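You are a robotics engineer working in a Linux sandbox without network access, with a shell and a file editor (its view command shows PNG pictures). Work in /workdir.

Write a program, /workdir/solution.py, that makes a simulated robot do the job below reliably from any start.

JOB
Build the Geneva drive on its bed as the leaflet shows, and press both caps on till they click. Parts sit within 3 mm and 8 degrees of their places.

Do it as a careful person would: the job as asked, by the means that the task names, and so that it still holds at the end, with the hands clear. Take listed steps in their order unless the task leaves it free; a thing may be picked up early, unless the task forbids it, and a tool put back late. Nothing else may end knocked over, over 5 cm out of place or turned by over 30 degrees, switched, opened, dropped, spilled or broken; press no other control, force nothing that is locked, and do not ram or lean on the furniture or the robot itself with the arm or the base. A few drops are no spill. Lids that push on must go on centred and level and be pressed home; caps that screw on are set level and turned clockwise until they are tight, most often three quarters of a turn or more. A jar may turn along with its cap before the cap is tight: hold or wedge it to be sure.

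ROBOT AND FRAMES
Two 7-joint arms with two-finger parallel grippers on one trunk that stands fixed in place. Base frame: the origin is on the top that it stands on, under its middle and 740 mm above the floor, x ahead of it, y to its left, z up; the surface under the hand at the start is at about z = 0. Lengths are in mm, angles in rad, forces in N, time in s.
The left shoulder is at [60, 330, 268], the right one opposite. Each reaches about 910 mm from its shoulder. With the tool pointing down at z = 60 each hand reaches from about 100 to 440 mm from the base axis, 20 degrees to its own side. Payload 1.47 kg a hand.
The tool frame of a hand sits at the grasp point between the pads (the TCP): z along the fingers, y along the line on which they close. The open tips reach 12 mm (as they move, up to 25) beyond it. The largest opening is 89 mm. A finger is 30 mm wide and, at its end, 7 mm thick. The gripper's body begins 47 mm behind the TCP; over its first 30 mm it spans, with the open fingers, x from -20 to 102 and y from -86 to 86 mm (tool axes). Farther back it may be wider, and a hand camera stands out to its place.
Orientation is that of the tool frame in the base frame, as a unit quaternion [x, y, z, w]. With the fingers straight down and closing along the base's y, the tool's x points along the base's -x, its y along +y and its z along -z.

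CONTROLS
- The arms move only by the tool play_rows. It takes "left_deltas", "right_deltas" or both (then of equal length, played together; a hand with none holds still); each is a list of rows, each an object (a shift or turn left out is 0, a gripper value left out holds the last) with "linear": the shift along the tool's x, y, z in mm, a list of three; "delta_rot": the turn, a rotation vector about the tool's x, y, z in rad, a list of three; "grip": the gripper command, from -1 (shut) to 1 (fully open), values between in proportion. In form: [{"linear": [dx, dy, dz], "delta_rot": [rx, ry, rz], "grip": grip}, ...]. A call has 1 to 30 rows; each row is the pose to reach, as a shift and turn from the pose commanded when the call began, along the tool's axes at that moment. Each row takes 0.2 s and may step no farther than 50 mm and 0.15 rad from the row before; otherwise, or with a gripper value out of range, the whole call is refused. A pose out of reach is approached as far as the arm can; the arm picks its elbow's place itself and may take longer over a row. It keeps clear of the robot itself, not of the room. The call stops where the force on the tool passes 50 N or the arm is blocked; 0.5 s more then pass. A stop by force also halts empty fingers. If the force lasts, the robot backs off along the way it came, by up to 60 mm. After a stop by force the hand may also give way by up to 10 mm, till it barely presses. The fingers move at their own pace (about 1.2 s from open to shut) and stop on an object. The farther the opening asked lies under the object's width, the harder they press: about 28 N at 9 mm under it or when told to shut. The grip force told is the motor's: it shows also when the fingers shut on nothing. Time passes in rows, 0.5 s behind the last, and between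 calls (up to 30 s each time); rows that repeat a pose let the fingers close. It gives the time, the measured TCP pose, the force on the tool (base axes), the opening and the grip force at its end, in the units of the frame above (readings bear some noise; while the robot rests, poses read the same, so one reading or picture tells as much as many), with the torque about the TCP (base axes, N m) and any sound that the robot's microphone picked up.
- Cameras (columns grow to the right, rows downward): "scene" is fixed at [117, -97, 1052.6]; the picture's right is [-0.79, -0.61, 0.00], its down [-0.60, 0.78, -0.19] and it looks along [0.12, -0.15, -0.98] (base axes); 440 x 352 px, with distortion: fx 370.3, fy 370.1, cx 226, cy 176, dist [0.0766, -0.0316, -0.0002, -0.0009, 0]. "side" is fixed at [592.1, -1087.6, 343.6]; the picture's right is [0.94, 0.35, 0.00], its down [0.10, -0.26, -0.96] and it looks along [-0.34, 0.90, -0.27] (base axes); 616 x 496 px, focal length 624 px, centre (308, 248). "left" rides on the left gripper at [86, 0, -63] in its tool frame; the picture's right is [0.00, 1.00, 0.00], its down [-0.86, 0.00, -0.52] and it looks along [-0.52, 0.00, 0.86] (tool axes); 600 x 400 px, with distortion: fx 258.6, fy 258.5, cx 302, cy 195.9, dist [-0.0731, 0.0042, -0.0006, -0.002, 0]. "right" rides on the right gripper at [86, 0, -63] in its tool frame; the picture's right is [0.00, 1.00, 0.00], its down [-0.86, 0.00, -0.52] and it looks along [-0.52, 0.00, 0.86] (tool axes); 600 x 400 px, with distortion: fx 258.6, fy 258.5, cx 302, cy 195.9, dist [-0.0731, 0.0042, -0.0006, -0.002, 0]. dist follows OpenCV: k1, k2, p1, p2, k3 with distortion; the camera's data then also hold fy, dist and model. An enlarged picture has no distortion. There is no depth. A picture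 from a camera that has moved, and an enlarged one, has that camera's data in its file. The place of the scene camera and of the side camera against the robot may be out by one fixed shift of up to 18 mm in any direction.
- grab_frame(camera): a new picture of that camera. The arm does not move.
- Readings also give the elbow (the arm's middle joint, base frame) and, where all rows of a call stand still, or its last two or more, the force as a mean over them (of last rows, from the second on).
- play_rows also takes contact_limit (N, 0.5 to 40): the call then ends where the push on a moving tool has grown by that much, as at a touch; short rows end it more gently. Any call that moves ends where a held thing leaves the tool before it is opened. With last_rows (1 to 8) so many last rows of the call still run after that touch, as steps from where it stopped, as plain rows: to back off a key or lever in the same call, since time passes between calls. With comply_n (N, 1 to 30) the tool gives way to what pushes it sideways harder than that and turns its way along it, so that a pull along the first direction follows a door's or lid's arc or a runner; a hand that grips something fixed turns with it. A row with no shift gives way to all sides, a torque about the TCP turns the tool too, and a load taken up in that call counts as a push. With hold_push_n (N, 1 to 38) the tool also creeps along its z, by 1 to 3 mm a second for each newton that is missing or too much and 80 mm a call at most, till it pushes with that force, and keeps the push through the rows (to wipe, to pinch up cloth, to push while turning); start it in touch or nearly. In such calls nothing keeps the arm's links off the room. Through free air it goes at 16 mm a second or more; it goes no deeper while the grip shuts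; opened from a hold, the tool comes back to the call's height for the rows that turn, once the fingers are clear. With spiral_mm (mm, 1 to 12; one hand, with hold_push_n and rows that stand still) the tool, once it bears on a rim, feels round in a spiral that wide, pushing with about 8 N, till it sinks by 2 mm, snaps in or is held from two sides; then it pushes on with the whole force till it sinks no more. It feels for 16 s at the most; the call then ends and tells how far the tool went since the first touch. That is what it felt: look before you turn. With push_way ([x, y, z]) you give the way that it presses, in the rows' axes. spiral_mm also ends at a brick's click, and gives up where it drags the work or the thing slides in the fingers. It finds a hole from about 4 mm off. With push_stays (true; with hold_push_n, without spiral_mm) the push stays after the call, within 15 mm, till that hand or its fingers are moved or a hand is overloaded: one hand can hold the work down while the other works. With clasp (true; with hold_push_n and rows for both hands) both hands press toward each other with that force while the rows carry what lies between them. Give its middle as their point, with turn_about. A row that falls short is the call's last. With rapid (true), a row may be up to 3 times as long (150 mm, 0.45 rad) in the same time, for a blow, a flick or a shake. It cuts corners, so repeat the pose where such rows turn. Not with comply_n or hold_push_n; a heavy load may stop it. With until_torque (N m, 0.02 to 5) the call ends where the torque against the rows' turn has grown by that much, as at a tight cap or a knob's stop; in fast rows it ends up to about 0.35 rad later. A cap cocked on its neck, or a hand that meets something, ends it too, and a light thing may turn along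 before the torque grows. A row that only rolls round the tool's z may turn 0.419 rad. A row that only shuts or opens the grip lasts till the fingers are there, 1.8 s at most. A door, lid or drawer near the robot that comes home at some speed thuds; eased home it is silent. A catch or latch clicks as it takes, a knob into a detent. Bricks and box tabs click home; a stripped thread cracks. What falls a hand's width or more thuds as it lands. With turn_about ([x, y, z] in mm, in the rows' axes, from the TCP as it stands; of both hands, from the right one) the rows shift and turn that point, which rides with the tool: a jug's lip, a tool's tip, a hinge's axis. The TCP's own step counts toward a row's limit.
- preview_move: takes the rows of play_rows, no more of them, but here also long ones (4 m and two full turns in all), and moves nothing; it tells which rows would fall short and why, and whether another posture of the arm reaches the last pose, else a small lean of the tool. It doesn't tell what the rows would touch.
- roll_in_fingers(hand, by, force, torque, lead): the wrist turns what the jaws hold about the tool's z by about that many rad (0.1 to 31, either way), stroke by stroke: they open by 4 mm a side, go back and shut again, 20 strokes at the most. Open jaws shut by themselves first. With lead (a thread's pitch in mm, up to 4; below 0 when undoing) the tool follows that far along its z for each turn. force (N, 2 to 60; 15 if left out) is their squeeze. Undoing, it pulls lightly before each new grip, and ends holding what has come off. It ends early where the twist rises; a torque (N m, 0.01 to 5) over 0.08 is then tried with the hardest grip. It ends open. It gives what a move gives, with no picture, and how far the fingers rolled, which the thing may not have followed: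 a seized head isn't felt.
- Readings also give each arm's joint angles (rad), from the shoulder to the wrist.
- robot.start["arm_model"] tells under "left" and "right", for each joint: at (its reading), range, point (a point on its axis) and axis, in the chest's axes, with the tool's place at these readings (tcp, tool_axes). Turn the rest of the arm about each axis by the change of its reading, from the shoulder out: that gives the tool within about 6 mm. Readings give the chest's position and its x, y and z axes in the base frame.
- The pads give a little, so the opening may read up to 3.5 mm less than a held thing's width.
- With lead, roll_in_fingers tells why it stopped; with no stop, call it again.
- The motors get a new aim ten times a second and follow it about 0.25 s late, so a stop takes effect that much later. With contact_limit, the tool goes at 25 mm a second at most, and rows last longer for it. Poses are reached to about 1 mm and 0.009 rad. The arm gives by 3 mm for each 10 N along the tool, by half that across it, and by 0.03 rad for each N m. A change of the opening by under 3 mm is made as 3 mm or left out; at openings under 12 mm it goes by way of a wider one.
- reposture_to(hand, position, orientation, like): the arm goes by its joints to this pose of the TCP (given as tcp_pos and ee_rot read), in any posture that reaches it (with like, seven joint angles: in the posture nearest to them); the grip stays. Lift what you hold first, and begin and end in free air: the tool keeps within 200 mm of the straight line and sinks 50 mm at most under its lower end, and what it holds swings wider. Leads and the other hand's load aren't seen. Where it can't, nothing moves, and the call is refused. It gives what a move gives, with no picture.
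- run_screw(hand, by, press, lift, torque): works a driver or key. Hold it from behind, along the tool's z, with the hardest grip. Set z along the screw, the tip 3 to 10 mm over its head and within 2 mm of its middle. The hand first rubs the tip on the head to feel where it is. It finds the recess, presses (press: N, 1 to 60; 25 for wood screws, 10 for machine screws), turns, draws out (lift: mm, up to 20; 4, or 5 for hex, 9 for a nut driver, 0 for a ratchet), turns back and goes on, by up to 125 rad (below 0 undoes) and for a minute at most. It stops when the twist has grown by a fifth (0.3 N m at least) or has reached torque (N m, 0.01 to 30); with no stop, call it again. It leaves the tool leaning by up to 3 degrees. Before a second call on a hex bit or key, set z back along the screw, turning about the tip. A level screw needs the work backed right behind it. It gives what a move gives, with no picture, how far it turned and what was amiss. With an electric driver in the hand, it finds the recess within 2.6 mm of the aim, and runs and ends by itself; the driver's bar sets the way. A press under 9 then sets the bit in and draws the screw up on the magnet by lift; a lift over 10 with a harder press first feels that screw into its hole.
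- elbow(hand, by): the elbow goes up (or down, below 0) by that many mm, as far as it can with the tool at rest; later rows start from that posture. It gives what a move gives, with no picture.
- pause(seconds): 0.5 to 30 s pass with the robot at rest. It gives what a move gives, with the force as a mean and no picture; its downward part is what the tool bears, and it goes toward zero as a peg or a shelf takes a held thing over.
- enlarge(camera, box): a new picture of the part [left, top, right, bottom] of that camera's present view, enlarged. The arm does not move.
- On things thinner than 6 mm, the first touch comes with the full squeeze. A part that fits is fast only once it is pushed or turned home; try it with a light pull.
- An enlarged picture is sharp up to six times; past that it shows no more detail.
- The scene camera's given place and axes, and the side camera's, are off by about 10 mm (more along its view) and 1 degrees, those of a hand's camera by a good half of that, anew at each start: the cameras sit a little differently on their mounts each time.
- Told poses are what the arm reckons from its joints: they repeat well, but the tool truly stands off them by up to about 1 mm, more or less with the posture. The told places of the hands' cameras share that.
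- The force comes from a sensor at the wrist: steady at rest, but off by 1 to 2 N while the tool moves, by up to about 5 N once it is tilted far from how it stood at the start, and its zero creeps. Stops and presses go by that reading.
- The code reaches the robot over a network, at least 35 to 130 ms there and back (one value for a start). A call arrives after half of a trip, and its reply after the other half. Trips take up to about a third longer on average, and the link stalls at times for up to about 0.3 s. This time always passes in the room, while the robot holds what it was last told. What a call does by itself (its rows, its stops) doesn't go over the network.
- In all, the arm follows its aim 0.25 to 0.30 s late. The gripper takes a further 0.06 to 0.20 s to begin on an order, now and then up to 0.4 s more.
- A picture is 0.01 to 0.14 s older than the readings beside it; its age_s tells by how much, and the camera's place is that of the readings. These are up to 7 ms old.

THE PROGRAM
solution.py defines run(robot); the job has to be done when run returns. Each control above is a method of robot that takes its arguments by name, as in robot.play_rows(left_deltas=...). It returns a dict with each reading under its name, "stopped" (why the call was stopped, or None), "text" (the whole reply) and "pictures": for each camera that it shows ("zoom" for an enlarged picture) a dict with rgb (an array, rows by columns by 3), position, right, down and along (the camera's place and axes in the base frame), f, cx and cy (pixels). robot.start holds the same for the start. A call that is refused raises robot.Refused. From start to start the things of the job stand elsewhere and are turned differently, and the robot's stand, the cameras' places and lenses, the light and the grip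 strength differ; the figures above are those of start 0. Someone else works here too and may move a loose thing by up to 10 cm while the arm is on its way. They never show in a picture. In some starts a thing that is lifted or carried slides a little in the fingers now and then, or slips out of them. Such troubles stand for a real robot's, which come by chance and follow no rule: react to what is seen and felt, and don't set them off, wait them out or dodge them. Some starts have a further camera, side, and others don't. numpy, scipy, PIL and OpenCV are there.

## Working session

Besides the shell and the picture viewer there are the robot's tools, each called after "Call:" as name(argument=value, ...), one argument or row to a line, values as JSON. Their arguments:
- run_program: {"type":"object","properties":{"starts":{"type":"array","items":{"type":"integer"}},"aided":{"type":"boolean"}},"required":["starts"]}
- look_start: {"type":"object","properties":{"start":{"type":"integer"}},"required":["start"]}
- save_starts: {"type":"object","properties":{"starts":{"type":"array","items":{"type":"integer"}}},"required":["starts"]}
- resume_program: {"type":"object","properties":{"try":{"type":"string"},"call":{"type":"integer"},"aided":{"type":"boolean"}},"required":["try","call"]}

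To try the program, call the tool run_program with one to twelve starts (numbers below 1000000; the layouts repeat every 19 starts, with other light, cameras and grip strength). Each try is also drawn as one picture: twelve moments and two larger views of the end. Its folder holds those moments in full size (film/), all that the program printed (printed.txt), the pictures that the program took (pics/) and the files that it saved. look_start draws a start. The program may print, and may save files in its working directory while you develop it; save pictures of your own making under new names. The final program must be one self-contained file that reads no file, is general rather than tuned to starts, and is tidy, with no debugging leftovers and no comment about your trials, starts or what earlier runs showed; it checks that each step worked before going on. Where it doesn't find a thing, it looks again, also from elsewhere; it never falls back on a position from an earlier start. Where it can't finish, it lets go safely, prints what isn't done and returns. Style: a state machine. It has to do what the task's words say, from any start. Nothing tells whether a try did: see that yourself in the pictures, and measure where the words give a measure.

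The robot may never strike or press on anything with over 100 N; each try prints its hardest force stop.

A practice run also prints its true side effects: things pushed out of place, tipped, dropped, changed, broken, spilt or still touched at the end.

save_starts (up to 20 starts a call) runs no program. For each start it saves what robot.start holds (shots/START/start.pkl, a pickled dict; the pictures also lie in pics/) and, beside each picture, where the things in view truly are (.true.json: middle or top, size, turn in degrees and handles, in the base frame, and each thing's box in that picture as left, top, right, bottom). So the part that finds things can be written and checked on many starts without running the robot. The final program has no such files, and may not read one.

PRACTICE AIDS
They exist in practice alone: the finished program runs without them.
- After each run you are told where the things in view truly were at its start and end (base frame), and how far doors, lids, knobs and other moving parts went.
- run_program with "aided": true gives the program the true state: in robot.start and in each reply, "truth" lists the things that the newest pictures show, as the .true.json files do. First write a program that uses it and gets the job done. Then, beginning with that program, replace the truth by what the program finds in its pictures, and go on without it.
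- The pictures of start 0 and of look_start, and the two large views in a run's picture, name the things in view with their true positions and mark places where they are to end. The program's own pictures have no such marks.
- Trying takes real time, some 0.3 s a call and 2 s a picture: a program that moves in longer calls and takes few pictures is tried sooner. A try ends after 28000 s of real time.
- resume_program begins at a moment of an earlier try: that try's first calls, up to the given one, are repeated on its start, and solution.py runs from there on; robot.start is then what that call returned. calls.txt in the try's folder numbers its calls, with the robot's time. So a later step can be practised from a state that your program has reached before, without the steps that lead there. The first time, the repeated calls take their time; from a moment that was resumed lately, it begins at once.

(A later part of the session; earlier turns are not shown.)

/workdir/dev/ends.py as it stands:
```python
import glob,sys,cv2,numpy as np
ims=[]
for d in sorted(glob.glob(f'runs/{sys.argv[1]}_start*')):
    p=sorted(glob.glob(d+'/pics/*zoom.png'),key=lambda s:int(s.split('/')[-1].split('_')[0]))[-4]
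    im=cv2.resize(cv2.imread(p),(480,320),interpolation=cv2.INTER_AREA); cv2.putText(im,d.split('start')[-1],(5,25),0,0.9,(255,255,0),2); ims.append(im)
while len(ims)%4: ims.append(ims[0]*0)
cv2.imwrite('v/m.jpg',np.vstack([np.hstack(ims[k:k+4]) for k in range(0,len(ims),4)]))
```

View /workdir/v/m.jpg

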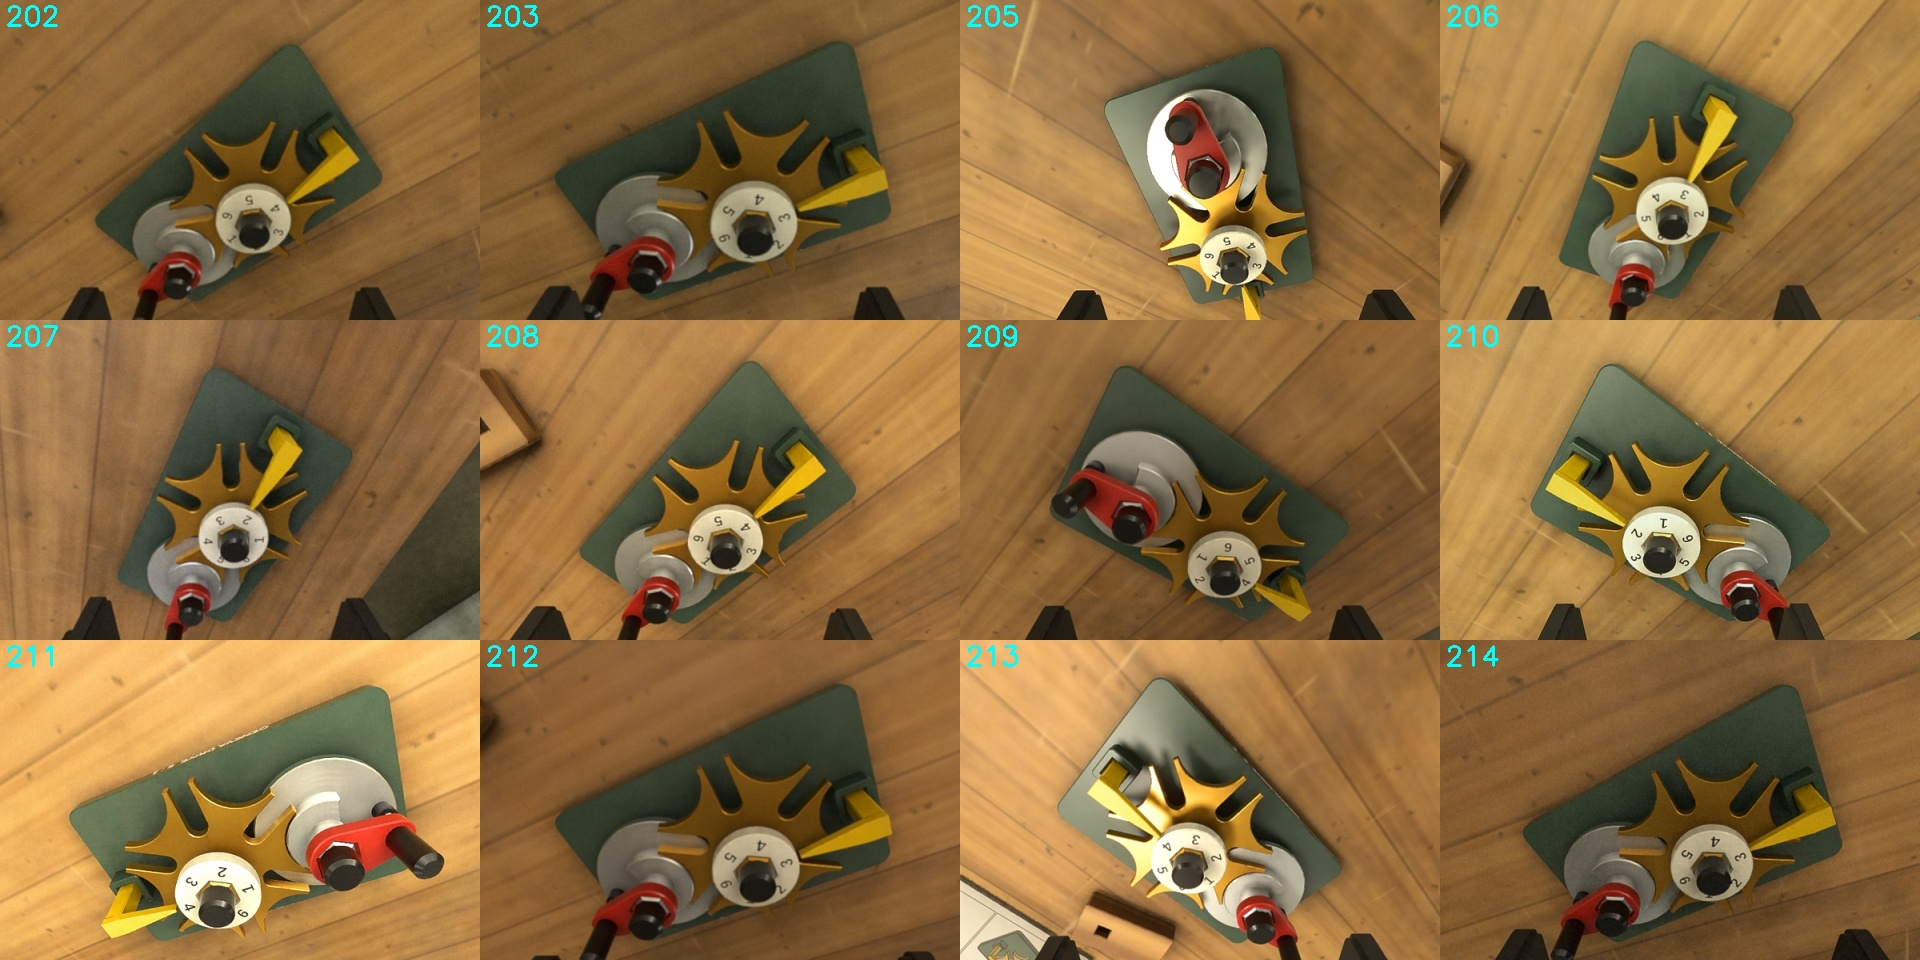

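Call:
run_program(
  starts=[215,216,217,218,219,220,221,222,224,225,226,242],
)

```text
start 215: the program ran to its end; ended at 521 s after 432 calls; force stops 0; side effects: none; picture: runs/052_start215/film.png
truly, at the start (base frame, mm): drive bed middle [244.0, -219.0, 38.0], turned -134.0 degrees; short collar middle [407.0, -116.0, 4.0], turned 63.0 degrees; tall collar middle [369.0, -81.0, 9.0], turned 114.0 degrees; crank wheel middle [176.0, 81.0, 22.0], turned -144.0 degrees; pin roller middle [253.0, -62.0, 5.0], turned 45.0 degrees; star wheel middle [508.0, -319.0, 17.0], turned 52.0 degrees; crank handle middle [102.0, -110.0, 20.0], turned 147.0 degrees; index dial middle [332.0, -428.0, 5.0], turned 52.0 degrees; dial pointer middle [318.0, -16.0, 34.0], turned -40.0 degrees; post cap middle [455.0, -527.0, 8.0], turned 133.0 degrees; post cap middle [458.0, -93.0, 8.0], turned 44.0 degrees; leaflet middle [592.0, 1.0, 133.0], turned -47.0 degrees; pointer block middle [317.0, -15.0, 11.0], turned -40.0 degrees
truly, at the end (base frame, mm): drive bed middle [244.0, -219.0, 38.0], turned -134.0 degrees; short collar middle [280.0, -182.0, 19.0], turned 87.0 degrees; tall collar middle [231.0, -232.0, 24.0], turned 133.0 degrees; crank wheel middle [280.0, -182.0, 45.0], turned 46.0 degrees; pin roller middle [304.0, -156.0, 36.0], turned 33.0 degrees; star wheel middle [231.0, -232.0, 49.0], turned 46.0 degrees; crank handle middle [289.0, -172.0, 76.0], turned 46.0 degrees; index dial middle [232.0, -232.0, 61.0], turned 46.0 degrees; dial pointer middle [196.0, -269.0, 41.0], turned -134.0 degrees; post cap middle [280.0, -182.0, 74.0], turned -164.0 degrees; post cap middle [231.0, -232.0, 74.0], turned 64.0 degrees
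The Geneva drive is built.

start 216: the simulator could not run this start; take another

start 217: the program ran to its end; ended at 580 s after 448 calls; force stops 0; side effects: none; picture: runs/052_start217/film.png
truly, at the start (base frame, mm): drive bed middle [500.0, 5.0, 38.0], turned 0.0 degrees; short collar middle [316.0, -248.0, 4.0], turned -34.0 degrees; tall collar middle [611.0, -129.0, 9.0], turned -39.0 degrees; crank wheel middle [220.0, 83.0, 22.0], turned -155.0 degrees; pin roller middle [290.0, -54.0, 5.0], turned -105.0 degrees; star wheel middle [797.0, -120.0, 17.0], turned -169.0 degrees; crank handle middle [458.0, -199.0, 20.0], turned -88.0 degrees; index dial middle [528.0, 147.0, 5.0], turned 85.0 degrees; dial pointer middle [379.0, 144.0, 33.0], turned 13.0 degrees; post cap middle [456.0, -117.0, 8.0], turned -11.0 degrees; post cap middle [685.0, 103.0, 8.0], turned -164.0 degrees; pointer block middle [378.0, 144.0, 11.0], turned 13.0 degrees; leaflet middle [596.0, 324.0, 133.0], turned 7.0 degrees
truly, at the end (base frame, mm): drive bed middle [500.0, 5.0, 38.0], turned 0.0 degrees; short collar middle [448.0, 5.0, 19.0], turned -31.0 degrees; tall collar middle [518.0, 5.0, 24.0], turned 7.0 degrees; crank wheel middle [448.0, 5.0, 45.0], turned 180.0 degrees; pin roller middle [413.0, 6.0, 36.0], turned -42.0 degrees; star wheel middle [518.0, 5.0, 49.0], turned 180.0 degrees; crank handle middle [433.0, 6.0, 76.0], turned 180.0 degrees; index dial middle [519.0, 5.0, 61.0], turned 60.0 degrees; dial pointer middle [570.0, 5.0, 41.0], turned 0.0 degrees; post cap middle [518.0, 5.0, 74.0], turned -13.0 degrees; post cap middle [448.0, 5.0, 74.0], turned -154.0 degrees
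The Geneva drive is built.

start 218: the program ran to its end; ended at 508 s after 420 calls; force stops 0; side effects: none; picture: runs/052_start218/film.png
truly, at the start (base frame, mm): drive bed middle [395.0, -155.0, 38.0], turned 38.0 degrees; short collar middle [260.0, -127.0, 4.0], turned 120.0 degrees; tall collar middle [597.0, -317.0, 9.0], turned 60.0 degrees; crank wheel middle [144.0, -83.0, 22.0], turned 101.0 degrees; pin roller middle [232.0, -226.0, 5.0], turned -89.0 degrees; star wheel middle [308.0, -394.0, 17.0], turned 65.0 degrees; crank handle middle [90.0, 115.0, 20.0], turned 73.0 degrees; index dial middle [513.0, -370.0, 5.0], turned 47.0 degrees; dial pointer middle [270.0, 20.0, 34.0], turned -33.0 degrees; post cap middle [433.0, -352.0, 8.0], turned -154.0 degrees; post cap middle [607.0, -483.0, 8.0], turned -145.0 degrees; leaflet middle [523.0, 46.0, 133.0], turned -46.0 degrees; pointer block middle [269.0, 21.0, 11.0], turned -33.0 degrees
truly, at the end (base frame, mm): drive bed middle [395.0, -155.0, 38.0], turned 38.0 degrees; short collar middle [354.0, -187.0, 19.0], turned 112.0 degrees; tall collar middle [410.0, -144.0, 24.0], turned 66.0 degrees; crank wheel middle [354.0, -187.0, 45.0], turned -142.0 degrees; pin roller middle [327.0, -208.0, 36.0], turned -99.0 degrees; star wheel middle [409.0, -144.0, 49.0], turned 98.0 degrees; crank handle middle [343.0, -195.0, 76.0], turned -142.0 degrees; index dial middle [410.0, -144.0, 61.0], turned 39.0 degrees; dial pointer middle [451.0, -112.0, 41.0], turned 38.0 degrees; post cap middle [354.0, -187.0, 74.0], turned -149.0 degrees; post cap middle [409.0, -144.0, 74.0], turned -114.0 degrees
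The Geneva drive is built.

start 219: the program ran to its end; ended at 496 s after 407 calls; force stops 0; side effects: none; picture: runs/052_start219/film.png
truly, at the start (base frame, mm): drive bed middle [435.0, 172.0, 38.0], turned 70.0 degrees; short collar middle [600.0, 7.0, 4.0], turned -119.0 degrees; tall collar middle [275.0, 165.0, 9.0], turned -76.0 degrees; crank wheel middle [670.0, 187.0, 22.0], turned 83.0 degrees; pin roller middle [740.0, 43.0, 5.0], turned -39.0 degrees; star wheel middle [226.0, 17.0, 17.0], turned 175.0 degrees; crank handle middle [518.0, -35.0, 20.0], turned -93.0 degrees; index dial middle [408.0, -60.0, 5.0], turned 109.0 degrees; dial pointer middle [638.0, -63.0, 34.0], turned -167.0 degrees; post cap middle [223.0, 113.0, 8.0], turned -10.0 degrees; post cap middle [435.0, 2.0, 8.0], turned -62.0 degrees; leaflet middle [564.0, -280.0, 133.0], turned -179.0 degrees; pointer block middle [640.0, -62.0, 11.0], turned -167.0 degrees
truly, at the end (base frame, mm): drive bed middle [435.0, 172.0, 38.0], turned 70.0 degrees; short collar middle [417.0, 123.0, 19.0], turned -138.0 degrees; tall collar middle [441.0, 188.0, 24.0], turned -96.0 degrees; crank wheel middle [418.0, 122.0, 45.0], turned -108.0 degrees; pin roller middle [407.0, 89.0, 36.0], turned -93.0 degrees; star wheel middle [441.0, 189.0, 49.0], turned -170.0 degrees; crank handle middle [414.0, 109.0, 76.0], turned -108.0 degrees; index dial middle [441.0, 189.0, 61.0], turned 130.0 degrees; dial pointer middle [459.0, 237.0, 41.0], turned 71.0 degrees; post cap middle [418.0, 123.0, 74.0], turned -48.0 degrees; post cap middle [441.0, 189.0, 74.0], turned -42.0 degrees
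The Geneva drive is built.

start 220: the program ran to its end; ended at 663 s after 505 calls; force stops 0; side effects: none; picture: runs/052_start220/film.png
truly, at the start (base frame, mm): drive bed middle [583.0, 37.0, 38.0], turned 90.0 degrees; short collar middle [423.0, -135.0, 4.0], turned 56.0 degrees; tall collar middle [726.0, 30.0, 9.0], turned 136.0 degrees; crank wheel middle [271.0, 122.0, 22.0], turned 167.0 degrees; pin roller middle [169.0, -94.0, 5.0], turned 60.0 degrees; star wheel middle [848.0, -32.0, 17.0], turned -142.0 degrees; crank handle middle [370.0, -32.0, 20.0], turned 142.0 degrees; index dial middle [491.0, -125.0, 5.0], turned 153.0 degrees; dial pointer middle [410.0, 107.0, 34.0], turned 29.0 degrees; post cap middle [736.0, -154.0, 8.0], turned -3.0 degrees; post cap middle [474.0, -16.0, 8.0], turned -66.0 degrees; leaflet middle [612.0, 282.0, 133.0], turned -5.0 degrees; pointer block middle [409.0, 106.0, 11.0], turned 29.0 degrees; leaflet middle [550.0, 602.0, 133.0], turned -180.0 degrees
truly, at the end (base frame, mm): drive bed middle [583.0, 37.0, 38.0], turned 90.0 degrees; short collar middle [584.0, -15.0, 19.0], turned 67.0 degrees; tall collar middle [583.0, 55.0, 24.0], turned 103.0 degrees; crank wheel middle [583.0, -16.0, 45.0], turned -89.0 degrees; pin roller middle [584.0, -50.0, 36.0], turned 50.0 degrees; star wheel middle [583.0, 55.0, 49.0], turned -90.0 degrees; crank handle middle [584.0, -29.0, 76.0], turned -89.0 degrees; index dial middle [583.0, 55.0, 61.0], turned 151.0 degrees; dial pointer middle [583.0, 106.0, 41.0], turned 91.0 degrees; post cap middle [583.0, -15.0, 74.0], turned 60.0 degrees; post cap middle [583.0, 55.0, 74.0], turned -61.0 degrees
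GRASP (short collar): it is not where it was
CARRY (dial): it is not in the hand
The Geneva drive is built.

start 221: the program ran to its end; ended at 586 s after 454 calls; force stops 0; side effects: none; picture: runs/052_start221/film.png
truly, at the start (base frame, mm): drive bed middle [348.0, -275.0, 38.0], turned -39.0 degrees; short collar middle [177.0, -125.0, 4.0], turned 12.0 degrees; tall collar middle [438.0, -172.0, 9.0], turned -60.0 degrees; crank wheel middle [166.0, 35.0, 22.0], turned 25.0 degrees; pin roller middle [86.0, -215.0, 5.0], turned -117.0 degrees; star wheel middle [585.0, -396.0, 17.0], turned 166.0 degrees; crank handle middle [405.0, -72.0, 20.0], turned 123.0 degrees; index dial middle [381.0, -541.0, 5.0], turned 132.0 degrees; dial pointer middle [292.0, -28.0, 33.0], turned -65.0 degrees; post cap middle [251.0, -379.0, 8.0], turned -178.0 degrees; post cap middle [235.0, -431.0, 8.0], turned 42.0 degrees; leaflet middle [552.0, -7.0, 133.0], turned -46.0 degrees; pointer block middle [291.0, -26.0, 11.0], turned -65.0 degrees
truly, at the end (base frame, mm): drive bed middle [348.0, -275.0, 38.0], turned -39.0 degrees; short collar middle [307.0, -242.0, 19.0], turned -28.0 degrees; tall collar middle [361.0, -286.0, 24.0], turned -70.0 degrees; crank wheel middle [307.0, -242.0, 45.0], turned 140.0 degrees; pin roller middle [280.0, -220.0, 36.0], turned 152.0 degrees; star wheel middle [361.0, -286.0, 49.0], turned 142.0 degrees; crank handle middle [296.0, -233.0, 76.0], turned 140.0 degrees; index dial middle [362.0, -286.0, 61.0], turned 142.0 degrees; dial pointer middle [402.0, -318.0, 41.0], turned -38.0 degrees; post cap middle [307.0, -242.0, 74.0], turned 165.0 degrees; post cap middle [362.0, -286.0, 74.0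], turned 43.0 degrees
GRASP (handle): stopped in row 7 (right hand): the force on the tool changed by as much as was asked; the commanded pose now lies on the row's line, as far along as the tool got
INSERT (cap): it stops 7.1 mm short
The Geneva drive is built.

start 222: the program ran to its end; ended at 522 s after 434 calls; force stops 0; side effects: none; picture: runs/052_start222/film.png
truly, at the start (base frame, mm): drive bed middle [316.0, -228.0, 38.0], turned -44.0 degrees; short collar middle [353.0, -77.0, 4.0], turned 91.0 degrees; tall collar middle [408.0, -411.0, 9.0], turned -27.0 degrees; crank wheel middle [202.0, -347.0, 22.0], turned 51.0 degrees; pin roller middle [245.0, -73.0, 5.0], turned 177.0 degrees; star wheel middle [484.0, -329.0, 17.0], turned -33.0 degrees; crank handle middle [139.0, -98.0, 20.0], turned 143.0 degrees; index dial middle [521.0, -199.0, 5.0], turned 125.0 degrees; dial pointer middle [156.0, 10.0, 34.0], turned -36.0 degrees; post cap middle [443.0, -131.0, 8.0], turned 95.0 degrees; post cap middle [459.0, -448.0, 8.0], turned -37.0 degrees; leaflet middle [517.0, 13.0, 133.0], turned -44.0 degrees; pointer block middle [154.0, 11.0, 11.0], turned -36.0 degrees; leaflet middle [743.0, 248.0, 133.0], turned 135.0 degrees
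truly, at the end (base frame, mm): drive bed middle [316.0, -228.0, 38.0], turned -44.0 degrees; short collar middle [279.0, -191.0, 19.0], turned 77.0 degrees; tall collar middle [329.0, -241.0, 24.0], turned -10.0 degrees; crank wheel middle [279.0, -192.0, 45.0], turned 135.0 degrees; pin roller middle [254.0, -167.0, 36.0], turned 65.0 degrees; star wheel middle [329.0, -241.0, 49.0], turned -45.0 degrees; crank handle middle [269.0, -182.0, 76.0], turned 135.0 degrees; index dial middle [329.0, -241.0, 61.0], turned -165.0 degrees; dial pointer middle [366.0, -277.0, 41.0], turned -44.0 degrees; post cap middle [279.0, -192.0, 74.0], turned 89.0 degrees; post cap middle [329.0, -241.0, 74.0], turned -12.0 degrees
GRASP (short collar): it is not where it was
The Geneva drive is built.

start 224: the program ran to its end; ended at 676 s after 503 calls; force stops 0; side effects: none; picture: runs/052_start224/film.png
truly, at the start (base frame, mm): drive bed middle [418.0, -176.0, 38.0], turned 141.0 degrees; short collar middle [213.0, -67.0, 4.0], turned 154.0 degrees; tall collar middle [653.0, 98.0, 9.0], turned 89.0 degrees; crank wheel middle [63.0, 146.0, 22.0], turned -60.0 degrees; pin roller middle [250.0, -23.0, 5.0], turned -119.0 degrees; star wheel middle [630.0, -97.0, 17.0], turned -106.0 degrees; crank handle middle [32.0, -90.0, 20.0], turned 22.0 degrees; index dial middle [338.0, 75.0, 5.0], turned 89.0 degrees; dial pointer middle [192.0, 145.0, 34.0], turned -19.0 degrees; post cap middle [760.0, 50.0, 8.0], turned -96.0 degrees; post cap middle [764.0, -146.0, 8.0], turned 61.0 degrees; leaflet middle [374.0, 351.0, 133.0], turned 1.0 degrees; pointer block middle [191.0, 146.0, 11.0], turned -19.0 degrees
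truly, at the end (base frame, mm): drive bed middle [419.0, -176.0, 38.0], turned 141.0 degrees; short collar middle [459.0, -208.0, 19.0], turned 121.0 degrees; tall collar middle [405.0, -164.0, 24.0], turned 10.0 degrees; crank wheel middle [459.0, -208.0, 45.0], turned -39.0 degrees; pin roller middle [487.0, -230.0, 36.0], turned 136.0 degrees; star wheel middle [404.0, -165.0, 49.0], turned -99.0 degrees; crank handle middle [470.0, -217.0, 76.0], turned -39.0 degrees; index dial middle [405.0, -165.0, 61.0], turned 82.0 degrees; dial pointer middle [364.0, -132.0, 41.0], turned 141.0 degrees; post cap middle [404.0, -165.0, 74.0], turned -101.0 degrees; post cap middle [459.0, -208.0, 74.0], turned 11.0 degrees
GRASP (handle): it is not where it was
The Geneva drive is built.

start 225: the program ran to its end; ended at 537 s after 440 calls; force stops 0; side effects: none; picture: runs/052_start225/film.png
truly, at the start (base frame, mm): drive bed middle [498.0, -33.0, 38.0], turned 9.0 degrees; short collar middle [460.0, -201.0, 4.0], turned -126.0 degrees; tall collar middle [486.0, 177.0, 9.0], turned 162.0 degrees; crank wheel middle [177.0, -31.0, 22.0], turned 80.0 degrees; pin roller middle [198.0, 72.0, 5.0], turned -31.0 degrees; star wheel middle [742.0, -30.0, 17.0], turned -99.0 degrees; crank handle middle [366.0, -238.0, 20.0], turned 164.0 degrees; index dial middle [555.0, 118.0, 5.0], turned -87.0 degrees; dial pointer middle [393.0, 152.0, 34.0], turned -7.0 degrees; post cap middle [726.0, -146.0, 8.0], turned 72.0 degrees; post cap middle [614.0, -156.0, 8.0], turned -103.0 degrees; pointer block middle [392.0, 152.0, 11.0], turned -7.0 degrees; leaflet middle [531.0, 342.0, 133.0], turned 3.0 degrees
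truly, at the end (base frame, mm): drive bed middle [498.0, -33.0, 38.0], turned 9.0 degrees; short collar middle [446.0, -41.0, 19.0], turned -113.0 degrees; tall collar middle [515.0, -30.0, 24.0], turned 154.0 degrees; crank wheel middle [446.0, -41.0, 45.0], turned -171.0 degrees; pin roller middle [412.0, -46.0, 36.0], turned -94.0 degrees; star wheel middle [516.0, -30.0, 49.0], turned -110.0 degrees; crank handle middle [433.0, -43.0, 76.0], turned -171.0 degrees; index dial middle [516.0, -30.0, 61.0], turned -110.0 degrees; dial pointer middle [566.0, -22.0, 41.0], turned 10.0 degrees; post cap middle [515.0, -30.0, 74.0], turned 87.0 degrees; post cap middle [446.0, -42.0, 74.0], turned -99.0 degrees
CARRY (short collar): it is not in the hand
The Geneva drive is built.

start 226: the program ran to its end; ended at 702 s after 545 calls; force stops 0; side effects: none; picture: runs/052_start226/film.png
truly, at the start (base frame, mm): drive bed middle [494.0, -196.0, 38.0], turned -11.0 degrees; short collar middle [435.0, 21.0, 4.0], turned 84.0 degrees; tall collar middle [455.0, 159.0, 9.0], turned -11.0 degrees; crank wheel middle [253.0, 54.0, 22.0], turned -107.0 degrees; pin roller middle [350.0, 61.0, 5.0], turned 32.0 degrees; star wheel middle [810.0, 41.0, 17.0], turned 92.0 degrees; crank handle middle [190.0, 163.0, 20.0], turned -97.0 degrees; index dial middle [535.0, -1.0, 5.0], turned 55.0 degrees; dial pointer middle [380.0, 134.0, 34.0], turned 4.0 degrees; post cap middle [562.0, 155.0, 8.0], turned -174.0 degrees; post cap middle [693.0, -144.0, 8.0], turned 128.0 degrees; pointer block middle [378.0, 134.0, 11.0], turned 4.0 degrees; leaflet middle [605.0, 324.0, 133.0], turned 4.0 degrees
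truly, at the end (base frame, mm): drive bed middle [494.0, -196.0, 38.0], turned -11.0 degrees; short collar middle [442.0, -186.0, 19.0], turned 71.0 degrees; tall collar middle [512.0, -199.0, 24.0], turned -8.0 degrees; crank wheel middle [443.0, -186.0, 45.0], turned 169.0 degrees; pin roller middle [408.0, -180.0, 36.0], turned -41.0 degrees; star wheel middle [512.0, -200.0, 49.0], turned 49.0 degrees; crank handle middle [429.0, -183.0, 76.0], turned 169.0 degrees; index dial middle [512.0, -200.0, 61.0], turned 49.0 degrees; dial pointer middle [562.0, -209.0, 41.0], turned -11.0 degrees; post cap middle [511.0, -199.0, 74.0], turned 124.0 degrees; post cap middle [442.0, -186.0, 74.0], turned 105.0 degrees
CARRY (cap): stopped in row 6 (right hand): the held thing left the tool; the commanded pose is now the measured one
The Geneva drive is built.

start 242: the program ran to its end; ended at 604 s after 479 calls; force stops 0; side effects: none; picture: runs/052_start242/film.png
truly, at the start (base frame, mm): drive bed middle [330.0, -370.0, 38.0], turned 120.0 degrees; short collar middle [266.0, 134.0, 4.0], turned -169.0 degrees; tall collar middle [561.0, -151.0, 9.0], turned 132.0 degrees; crank wheel middle [-40.0, -214.0, 22.0], turned -51.0 degrees; pin roller middle [326.0, -20.0, 5.0], turned 95.0 degrees; star wheel middle [505.0, -270.0, 17.0], turned -52.0 degrees; crank handle middle [111.0, -17.0, 20.0], turned 168.0 degrees; index dial middle [409.0, -45.0, 5.0], turned 119.0 degrees; dial pointer middle [212.0, 60.0, 33.0], turned -65.0 degrees; post cap middle [261.0, -166.0, 8.0], turned -128.0 degrees; post cap middle [478.0, -449.0, 8.0], turned 127.0 degrees; leaflet middle [518.0, 98.0, 133.0], turned -48.0 degrees; pointer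 block middle [212.0, 61.0, 11.0], turned -65.0 degrees
truly, at the end (base frame, mm): drive bed middle [330.0, -370.0, 38.0], turned 120.0 degrees; short collar middle [356.0, -415.0, 19.0], turned 116.0 degrees; tall collar middle [321.0, -355.0, 24.0], turned -141.0 degrees; crank wheel middle [356.0, -416.0, 45.0], turned -59.0 degrees; pin roller middle [374.0, -446.0, 36.0], turned -10.0 degrees; star wheel middle [321.0, -355.0, 49.0], turned -60.0 degrees; crank handle middle [363.0, -427.0, 76.0], turned -59.0 degrees; index dial middle [321.0, -355.0, 61.0], turned 120.0 degrees; dial pointer middle [295.0, -310.0, 41.0], turned 120.0 degrees; post cap middle [356.0, -415.0, 74.0], turned 138.0 degrees; post cap middle [321.0, -355.0, 74.0], turned 128.0 degrees
CARRY (crank wheel): stopped in row 2 (right hand): the held thing left the tool; the commanded pose is now the measured one
The Geneva drive is built.
```

```bash
cd /workdir; ls runs/052_start216 2>&1 | head; tail -3 runs/052_start216/calls.txt runs/052_start216/printed.txt 2>&1; cat dev/pics.py; grep -n "enlarge" -v runs/052_start221/calls.txt | tail -75 | cut -c1-150; python3 dev/ends.py 052
```

```text
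ls: cannot access 'runs/052_start216': No such file or directory
tail: option used in invalid context -- 3
import glob,sys,cv2,numpy as np
ims=[]
for a in sys.argv[1:]:
    d,r=a.split(':'); lo,hi,*st=map(float,r.split('-'))
    T=[float(l.split()[1]) for l in open(f'runs/{d}/calls.txt') if 'enlarge' in l]
    P=sorted(glob.glob(f'runs/{d}/pics/*zoom.png'),key=lambda s:int(s.split('/')[-1].split('_')[0]))
    for t,p in [(t,p) for t,p in zip(T,P) if lo<=t<=hi][::int((st or [1])[0])]:
        im=cv2.resize(cv2.imread(p),(360,240),interpolation=cv2.INTER_AREA); cv2.putText(im,d.split('start')[-1]+f' {t}',(5,20),0,0.7,(255,255,0),2); ims.append(im)
while len(ims)%5: ims.append(ims[0]*0)
cv2.imwrite('v/m.jpg',np.vstack([np.hstack(ims[k:k+5]) for k in range(0,len(ims),5)])); print(len(ims))
351:351 469.9 s play_rows
352:352 471.9 s play_rows
353:353 474.0 s play_rows
356:356 474.6 s preview_move
357:357 477.1 s play_rows
362:362 479.0 s preview_move
363:363 481.1 s play_rows
365:365 482.7 s play_rows
366:366 482.8 s preview_move
367:367 487.9 s play_rows
369:369 489.0 s play_rows
370:370 490.5 s play_rows
371:371 491.7 s play_rows
372:372 493.8 s play_rows
373:373 493.9 s preview_move
374:374 496.0 s play_rows
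377:377 497.4 s play_rows
378:378 497.5 s preview_move
379:379 499.1 s play_rows
382:382 500.7 s play_rows
383:383 503.5 s play_rows
385:385 505.3 s play_rows
386:386 506.6 s play_rows
387:387 508.1 s play_rows
388:388 509.1 s play_rows
389:389 510.4 s play_rows
390:390 512.1 s play_rows
391:391 514.3 s play_rows
392:392 516.6 s play_rows
393:393 517.9 s play_rows
394:394 518.6 s preview_move
395:395 520.9 s play_rows
397:397 522.5 s play_rows
398:398 522.6 s preview_move
399:399 527.7 s play_rows
401:401 528.8 s play_rows
402:402 530.2 s play_rows
403:403 531.5 s play_rows
404:404 531.7 s preview_move
405:405 532.7 s play_rows
406:406 534.8 s play_rows
407:407 534.9 s preview_move
408:408 536.8 s play_rows
411:411 538.2 s play_rows
412:412 538.3 s preview_move
413:413 539.9 s play_rows
416:416 541.5 s play_rows
417:417 544.1 s play_rows
418:418 545.4 s play_rows
420:420 547.8 s pause
421:421 549.8 s play_rows
422:422 550.0 s preview_move
423:423 551.2 s play_rows
426:426 552.6 s play_rows
427:427 552.7 s preview_move
428:428 554.3 s play_rows
431:431 555.9 s play_rows
432:432 559.0 s play_rows
434:434 560.7 s play_rows
435:435 562.0 s play_rows
436:436 563.5 s play_rows
437:437 564.5 s play_rows
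438:438 565.8 s play_rows
439:439 567.6 s play_rows
440:440 569.9 s play_rows
441:441 571.1 s play_rows
442:442 571.3 s preview_move
443:443 573.5 s play_rows
448:448 574.8 s preview_move
449:449 577.2 s play_rows
450:450 579.8 s play_rows
451:451 581.3 s reposture_to
452:452 583.9 s play_rows
453:453 585.5 s reposture_to
454:454 586.3 s reposture_to
```

View /workdir/v/m.jpg

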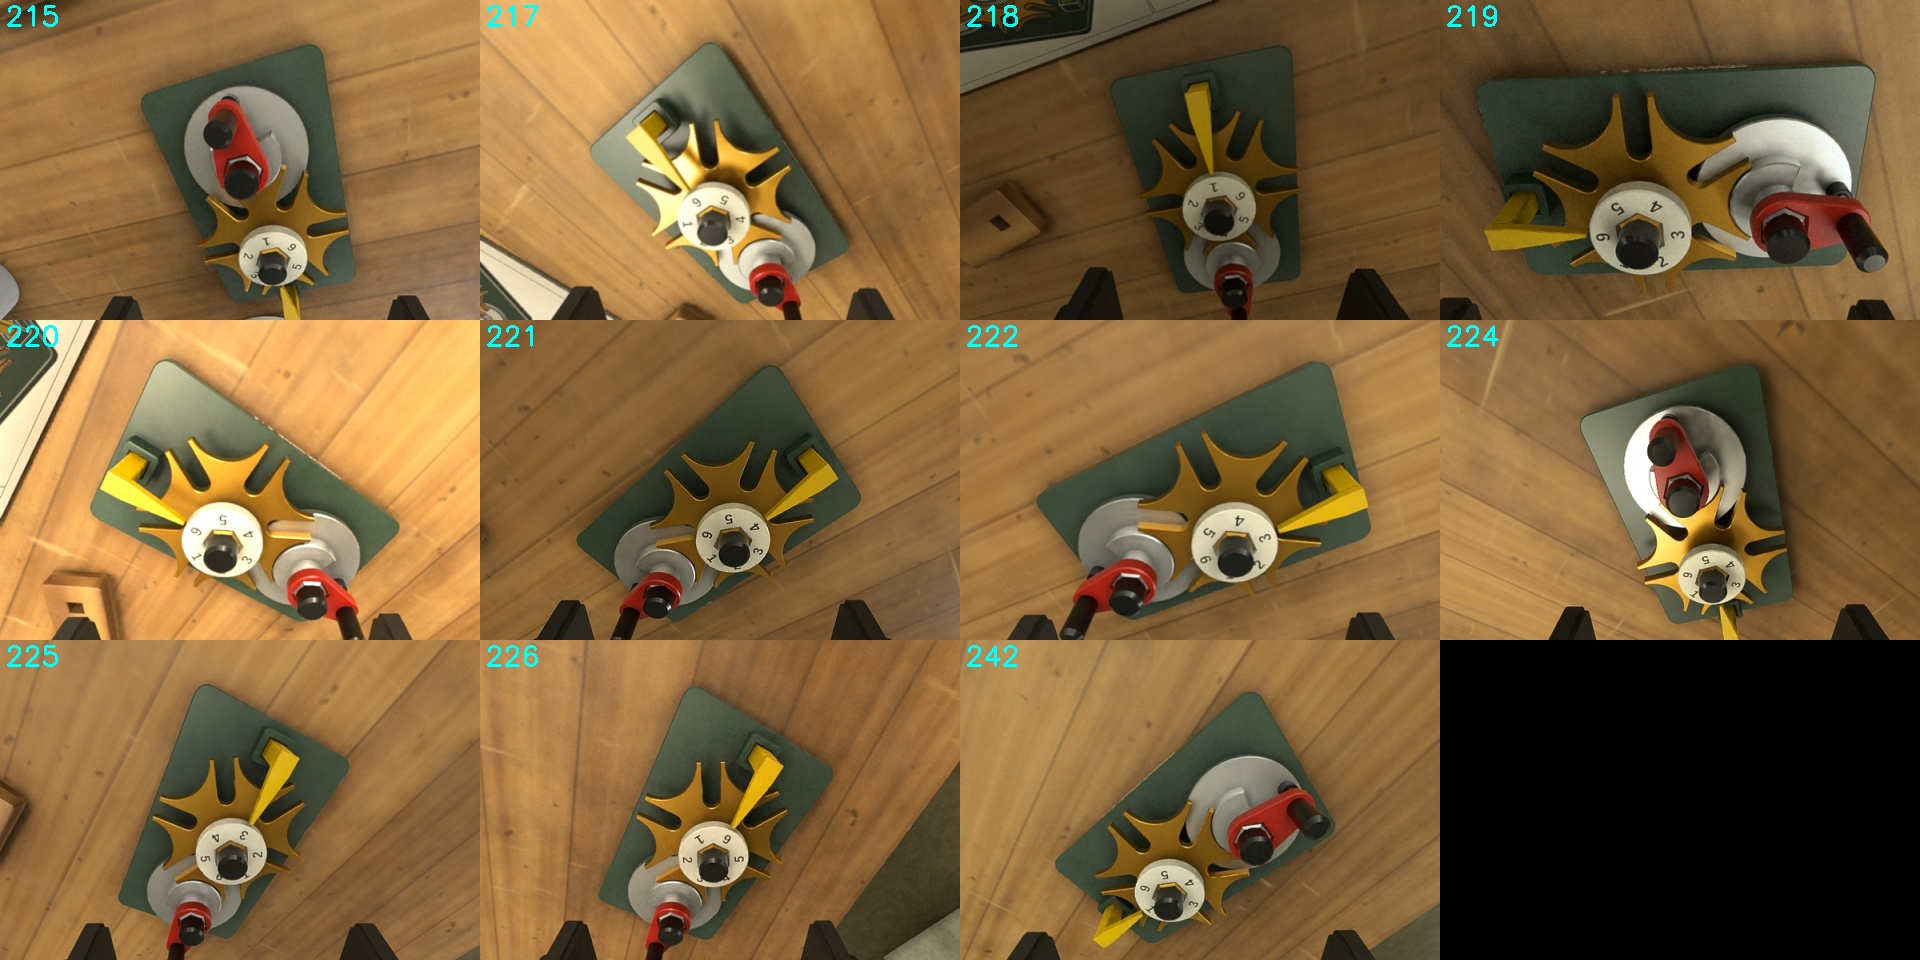

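Call:
run_program(
  starts=[216,235,254,273],
)

```text
start 216: the simulator could not run this start; take another

start 235: the program ran to its end; ended at 510 s after 413 calls; force stops 0; side effects: none; picture: runs/053_start235/film.png
truly, at the start (base frame, mm): drive bed middle [488.0, -67.0, 38.0], turned 91.0 degrees; short collar middle [620.0, 90.0, 4.0], turned -168.0 degrees; tall collar middle [704.0, 50.0, 9.0], turned -107.0 degrees; crank wheel middle [228.0, -1.0, 22.0], turned -63.0 degrees; pin roller middle [363.0, -144.0, 5.0], turned -53.0 degrees; star wheel middle [858.0, 10.0, 17.0], turned -21.0 degrees; crank handle middle [478.0, -307.0, 20.0], turned -41.0 degrees; index dial middle [699.0, -88.0, 5.0], turned -49.0 degrees; dial pointer middle [358.0, 82.0, 34.0], turned 1.0 degrees; post cap middle [822.0, -248.0, 8.0], turned -103.0 degrees; post cap middle [597.0, -88.0, 8.0], turned -56.0 degrees; leaflet middle [571.0, 258.0, 133.0], turned -2.0 degrees; pointer block middle [356.0, 82.0, 11.0], turned 1.0 degrees
truly, at the end (base frame, mm): drive bed middle [488.0, -67.0, 38.0], turned 91.0 degrees; short collar middle [489.0, -119.0, 19.0], turned -171.0 degrees; tall collar middle [487.0, -49.0, 24.0], turned -43.0 degrees; crank wheel middle [489.0, -119.0, 45.0], turned -88.0 degrees; pin roller middle [490.0, -154.0, 36.0], turned 13.0 degrees; star wheel middle [487.0, -50.0, 49.0], turned 31.0 degrees; crank handle middle [490.0, -134.0, 76.0], turned -88.0 degrees; index dial middle [488.0, -49.0, 61.0], turned -29.0 degrees; dial pointer middle [486.0, 1.0, 40.0], turned 91.0 degrees; post cap middle [487.0, -49.0, 74.0], turned -116.0 degrees; post cap middle [489.0, -119.0, 74.0], turned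 -12.0 degrees
The Geneva drive is built.

start 254: the program ran to its end; ended at 727 s after 564 calls; force stops 0; side effects: none; picture: runs/053_start254/film.png
truly, at the start (base frame, mm): drive bed middle [488.0, -67.0, 38.0], turned 91.0 degrees; short collar middle [620.0, 90.0, 4.0], turned -168.0 degrees; tall collar middle [704.0, 50.0, 9.0], turned -107.0 degrees; crank wheel middle [228.0, -1.0, 22.0], turned -63.0 degrees; pin roller middle [363.0, -144.0, 5.0], turned -53.0 degrees; star wheel middle [858.0, 10.0, 17.0], turned -21.0 degrees; crank handle middle [478.0, -307.0, 20.0], turned -41.0 degrees; index dial middle [699.0, -88.0, 5.0], turned -49.0 degrees; dial pointer middle [358.0, 82.0, 34.0], turned 1.0 degrees; post cap middle [822.0, -248.0, 8.0], turned -103.0 degrees; post cap middle [597.0, -88.0, 8.0], turned -56.0 degrees; pointer block middle [356.0, 82.0, 11.0], turned 1.0 degrees; leaflet middle [571.0, 258.0, 133.0], turned -2.0 degrees
truly, at the end (base frame, mm): drive bed middle [488.0, -67.0, 38.0], turned 91.0 degrees; short collar middle [489.0, -119.0, 19.0], turned -162.0 degrees; tall collar middle [487.0, -50.0, 24.0], turned -47.0 degrees; crank wheel middle [489.0, -119.0, 45.0], turned -88.0 degrees; pin roller middle [490.0, -154.0, 36.0], turned -6.0 degrees; star wheel middle [487.0, -49.0, 49.0], turned 31.0 degrees; crank handle middle [490.0, -133.0, 76.0], turned -88.0 degrees; index dial middle [488.0, -49.0, 61.0], turned -29.0 degrees; dial pointer middle [486.0, 2.0, 41.0], turned 91.0 degrees; post cap middle [489.0, -119.0, 74.0], turned -32.0 degrees; post cap middle [487.0, -49.0, 74.0], turned 4.0 degrees
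CARRY (roller): it is not in the hand
CARRY (cap): it is not in the hand
The Geneva drive is built.

start 273: the program ran to its end; ended at 582 s after 454 calls; force stops 0; side effects: none; picture: runs/053_start273/film.png
truly, at the start (base frame, mm): drive bed middle [488.0, -67.0, 38.0], turned 91.0 degrees; short collar middle [620.0, 90.0, 4.0], turned -168.0 degrees; tall collar middle [704.0, 50.0, 9.0], turned -107.0 degrees; crank wheel middle [228.0, -1.0, 22.0], turned -63.0 degrees; pin roller middle [363.0, -144.0, 5.0], turned -53.0 degrees; star wheel middle [858.0, 10.0, 17.0], turned -21.0 degrees; crank handle middle [478.0, -307.0, 20.0], turned -41.0 degrees; index dial middle [699.0, -88.0, 5.0], turned -49.0 degrees; dial pointer middle [358.0, 82.0, 34.0], turned 1.0 degrees; post cap middle [822.0, -248.0, 8.0], turned -103.0 degrees; post cap middle [597.0, -88.0, 8.0], turned -56.0 degrees; pointer block middle [356.0, 82.0, 11.0], turned 1.0 degrees; leaflet middle [571.0, 258.0, 133.0], turned -2.0 degrees
truly, at the end (base frame, mm): drive bed middle [488.0, -67.0, 38.0], turned 91.0 degrees; short collar middle [489.0, -119.0, 19.0], turned -164.0 degrees; tall collar middle [487.0, -49.0, 24.0], turned -164.0 degrees; crank wheel middle [489.0, -119.0, 45.0], turned -89.0 degrees; pin roller middle [490.0, -154.0, 36.0], turned 12.0 degrees; star wheel middle [487.0, -50.0, 49.0], turned -88.0 degrees; crank handle middle [489.0, -134.0, 76.0], turned -89.0 degrees; index dial middle [487.0, -49.0, 61.0], turned -28.0 degrees; dial pointer middle [486.0, 2.0, 41.0], turned 91.0 degrees; post cap middle [489.0, -119.0, 74.0], turned -26.0 degrees; post cap middle [487.0, -49.0, 74.0], turned -59.0 degrees
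CARRY (tall collar): stopped in row 1 (right hand): the held thing left the tool; the commanded pose is now the measured one
The Geneva drive is built.
```

Call:
save_starts(
  starts=[216],
)

```text
start 216: the simulator could not run this start; take another
```

```bash
cd /workdir; cmp solution.py final_051.py && echo same; grep -n "#\|\"\"\"" solution.py | grep -i "trial\|start [0-9]\|earlier\|debug\|runs\? [0-9]\|TODO"; echo "slips:"; grep -l "left the tool\|not in the hand" runs/05[123]_*/printed.txt | wc -l; echo "not where it was:"; grep -l "not where it was" runs/05[123]_*/printed.txt | wc -l; echo "built:"; grep -l "is built" runs/05[123]_*/printed.txt | wc -l; cat runs/05[123]_*/printed.txt | grep -v "left the tool\|not in the hand\|not where it was\|is built" | cut -c1-110; python3 dev/ends.py 053
```

```text
same
slips:
10
not where it was:
6
built:
26
INSERT (pointer): it stops 2.1 mm short
GRASP (handle): stopped in row 7 (right hand): the force on the tool changed by as much as was asked; the comm
INSERT (cap): it stops 7.1 mm short
```

View /workdir/v/m.jpg

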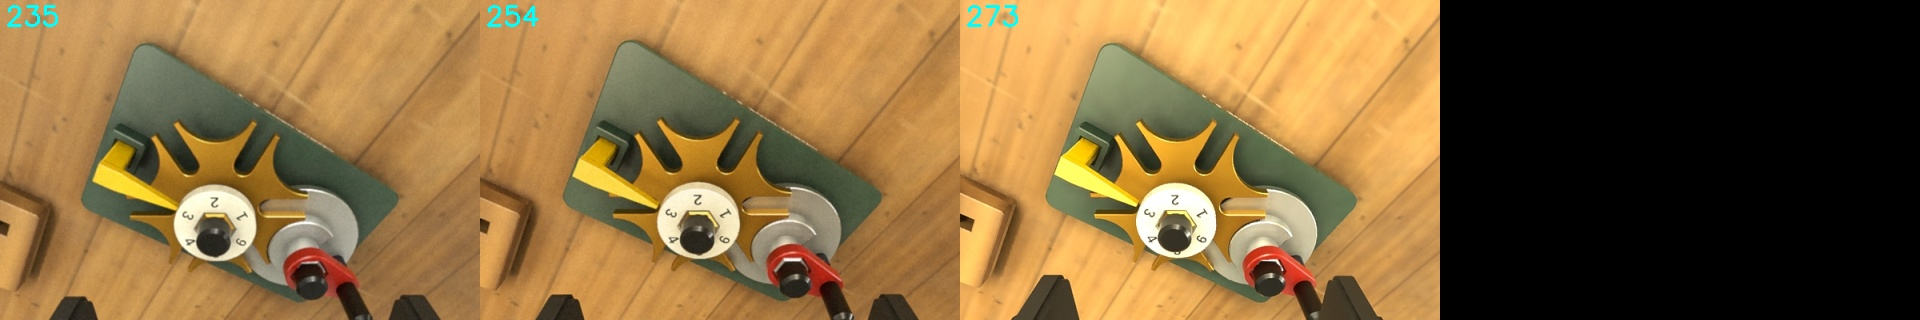

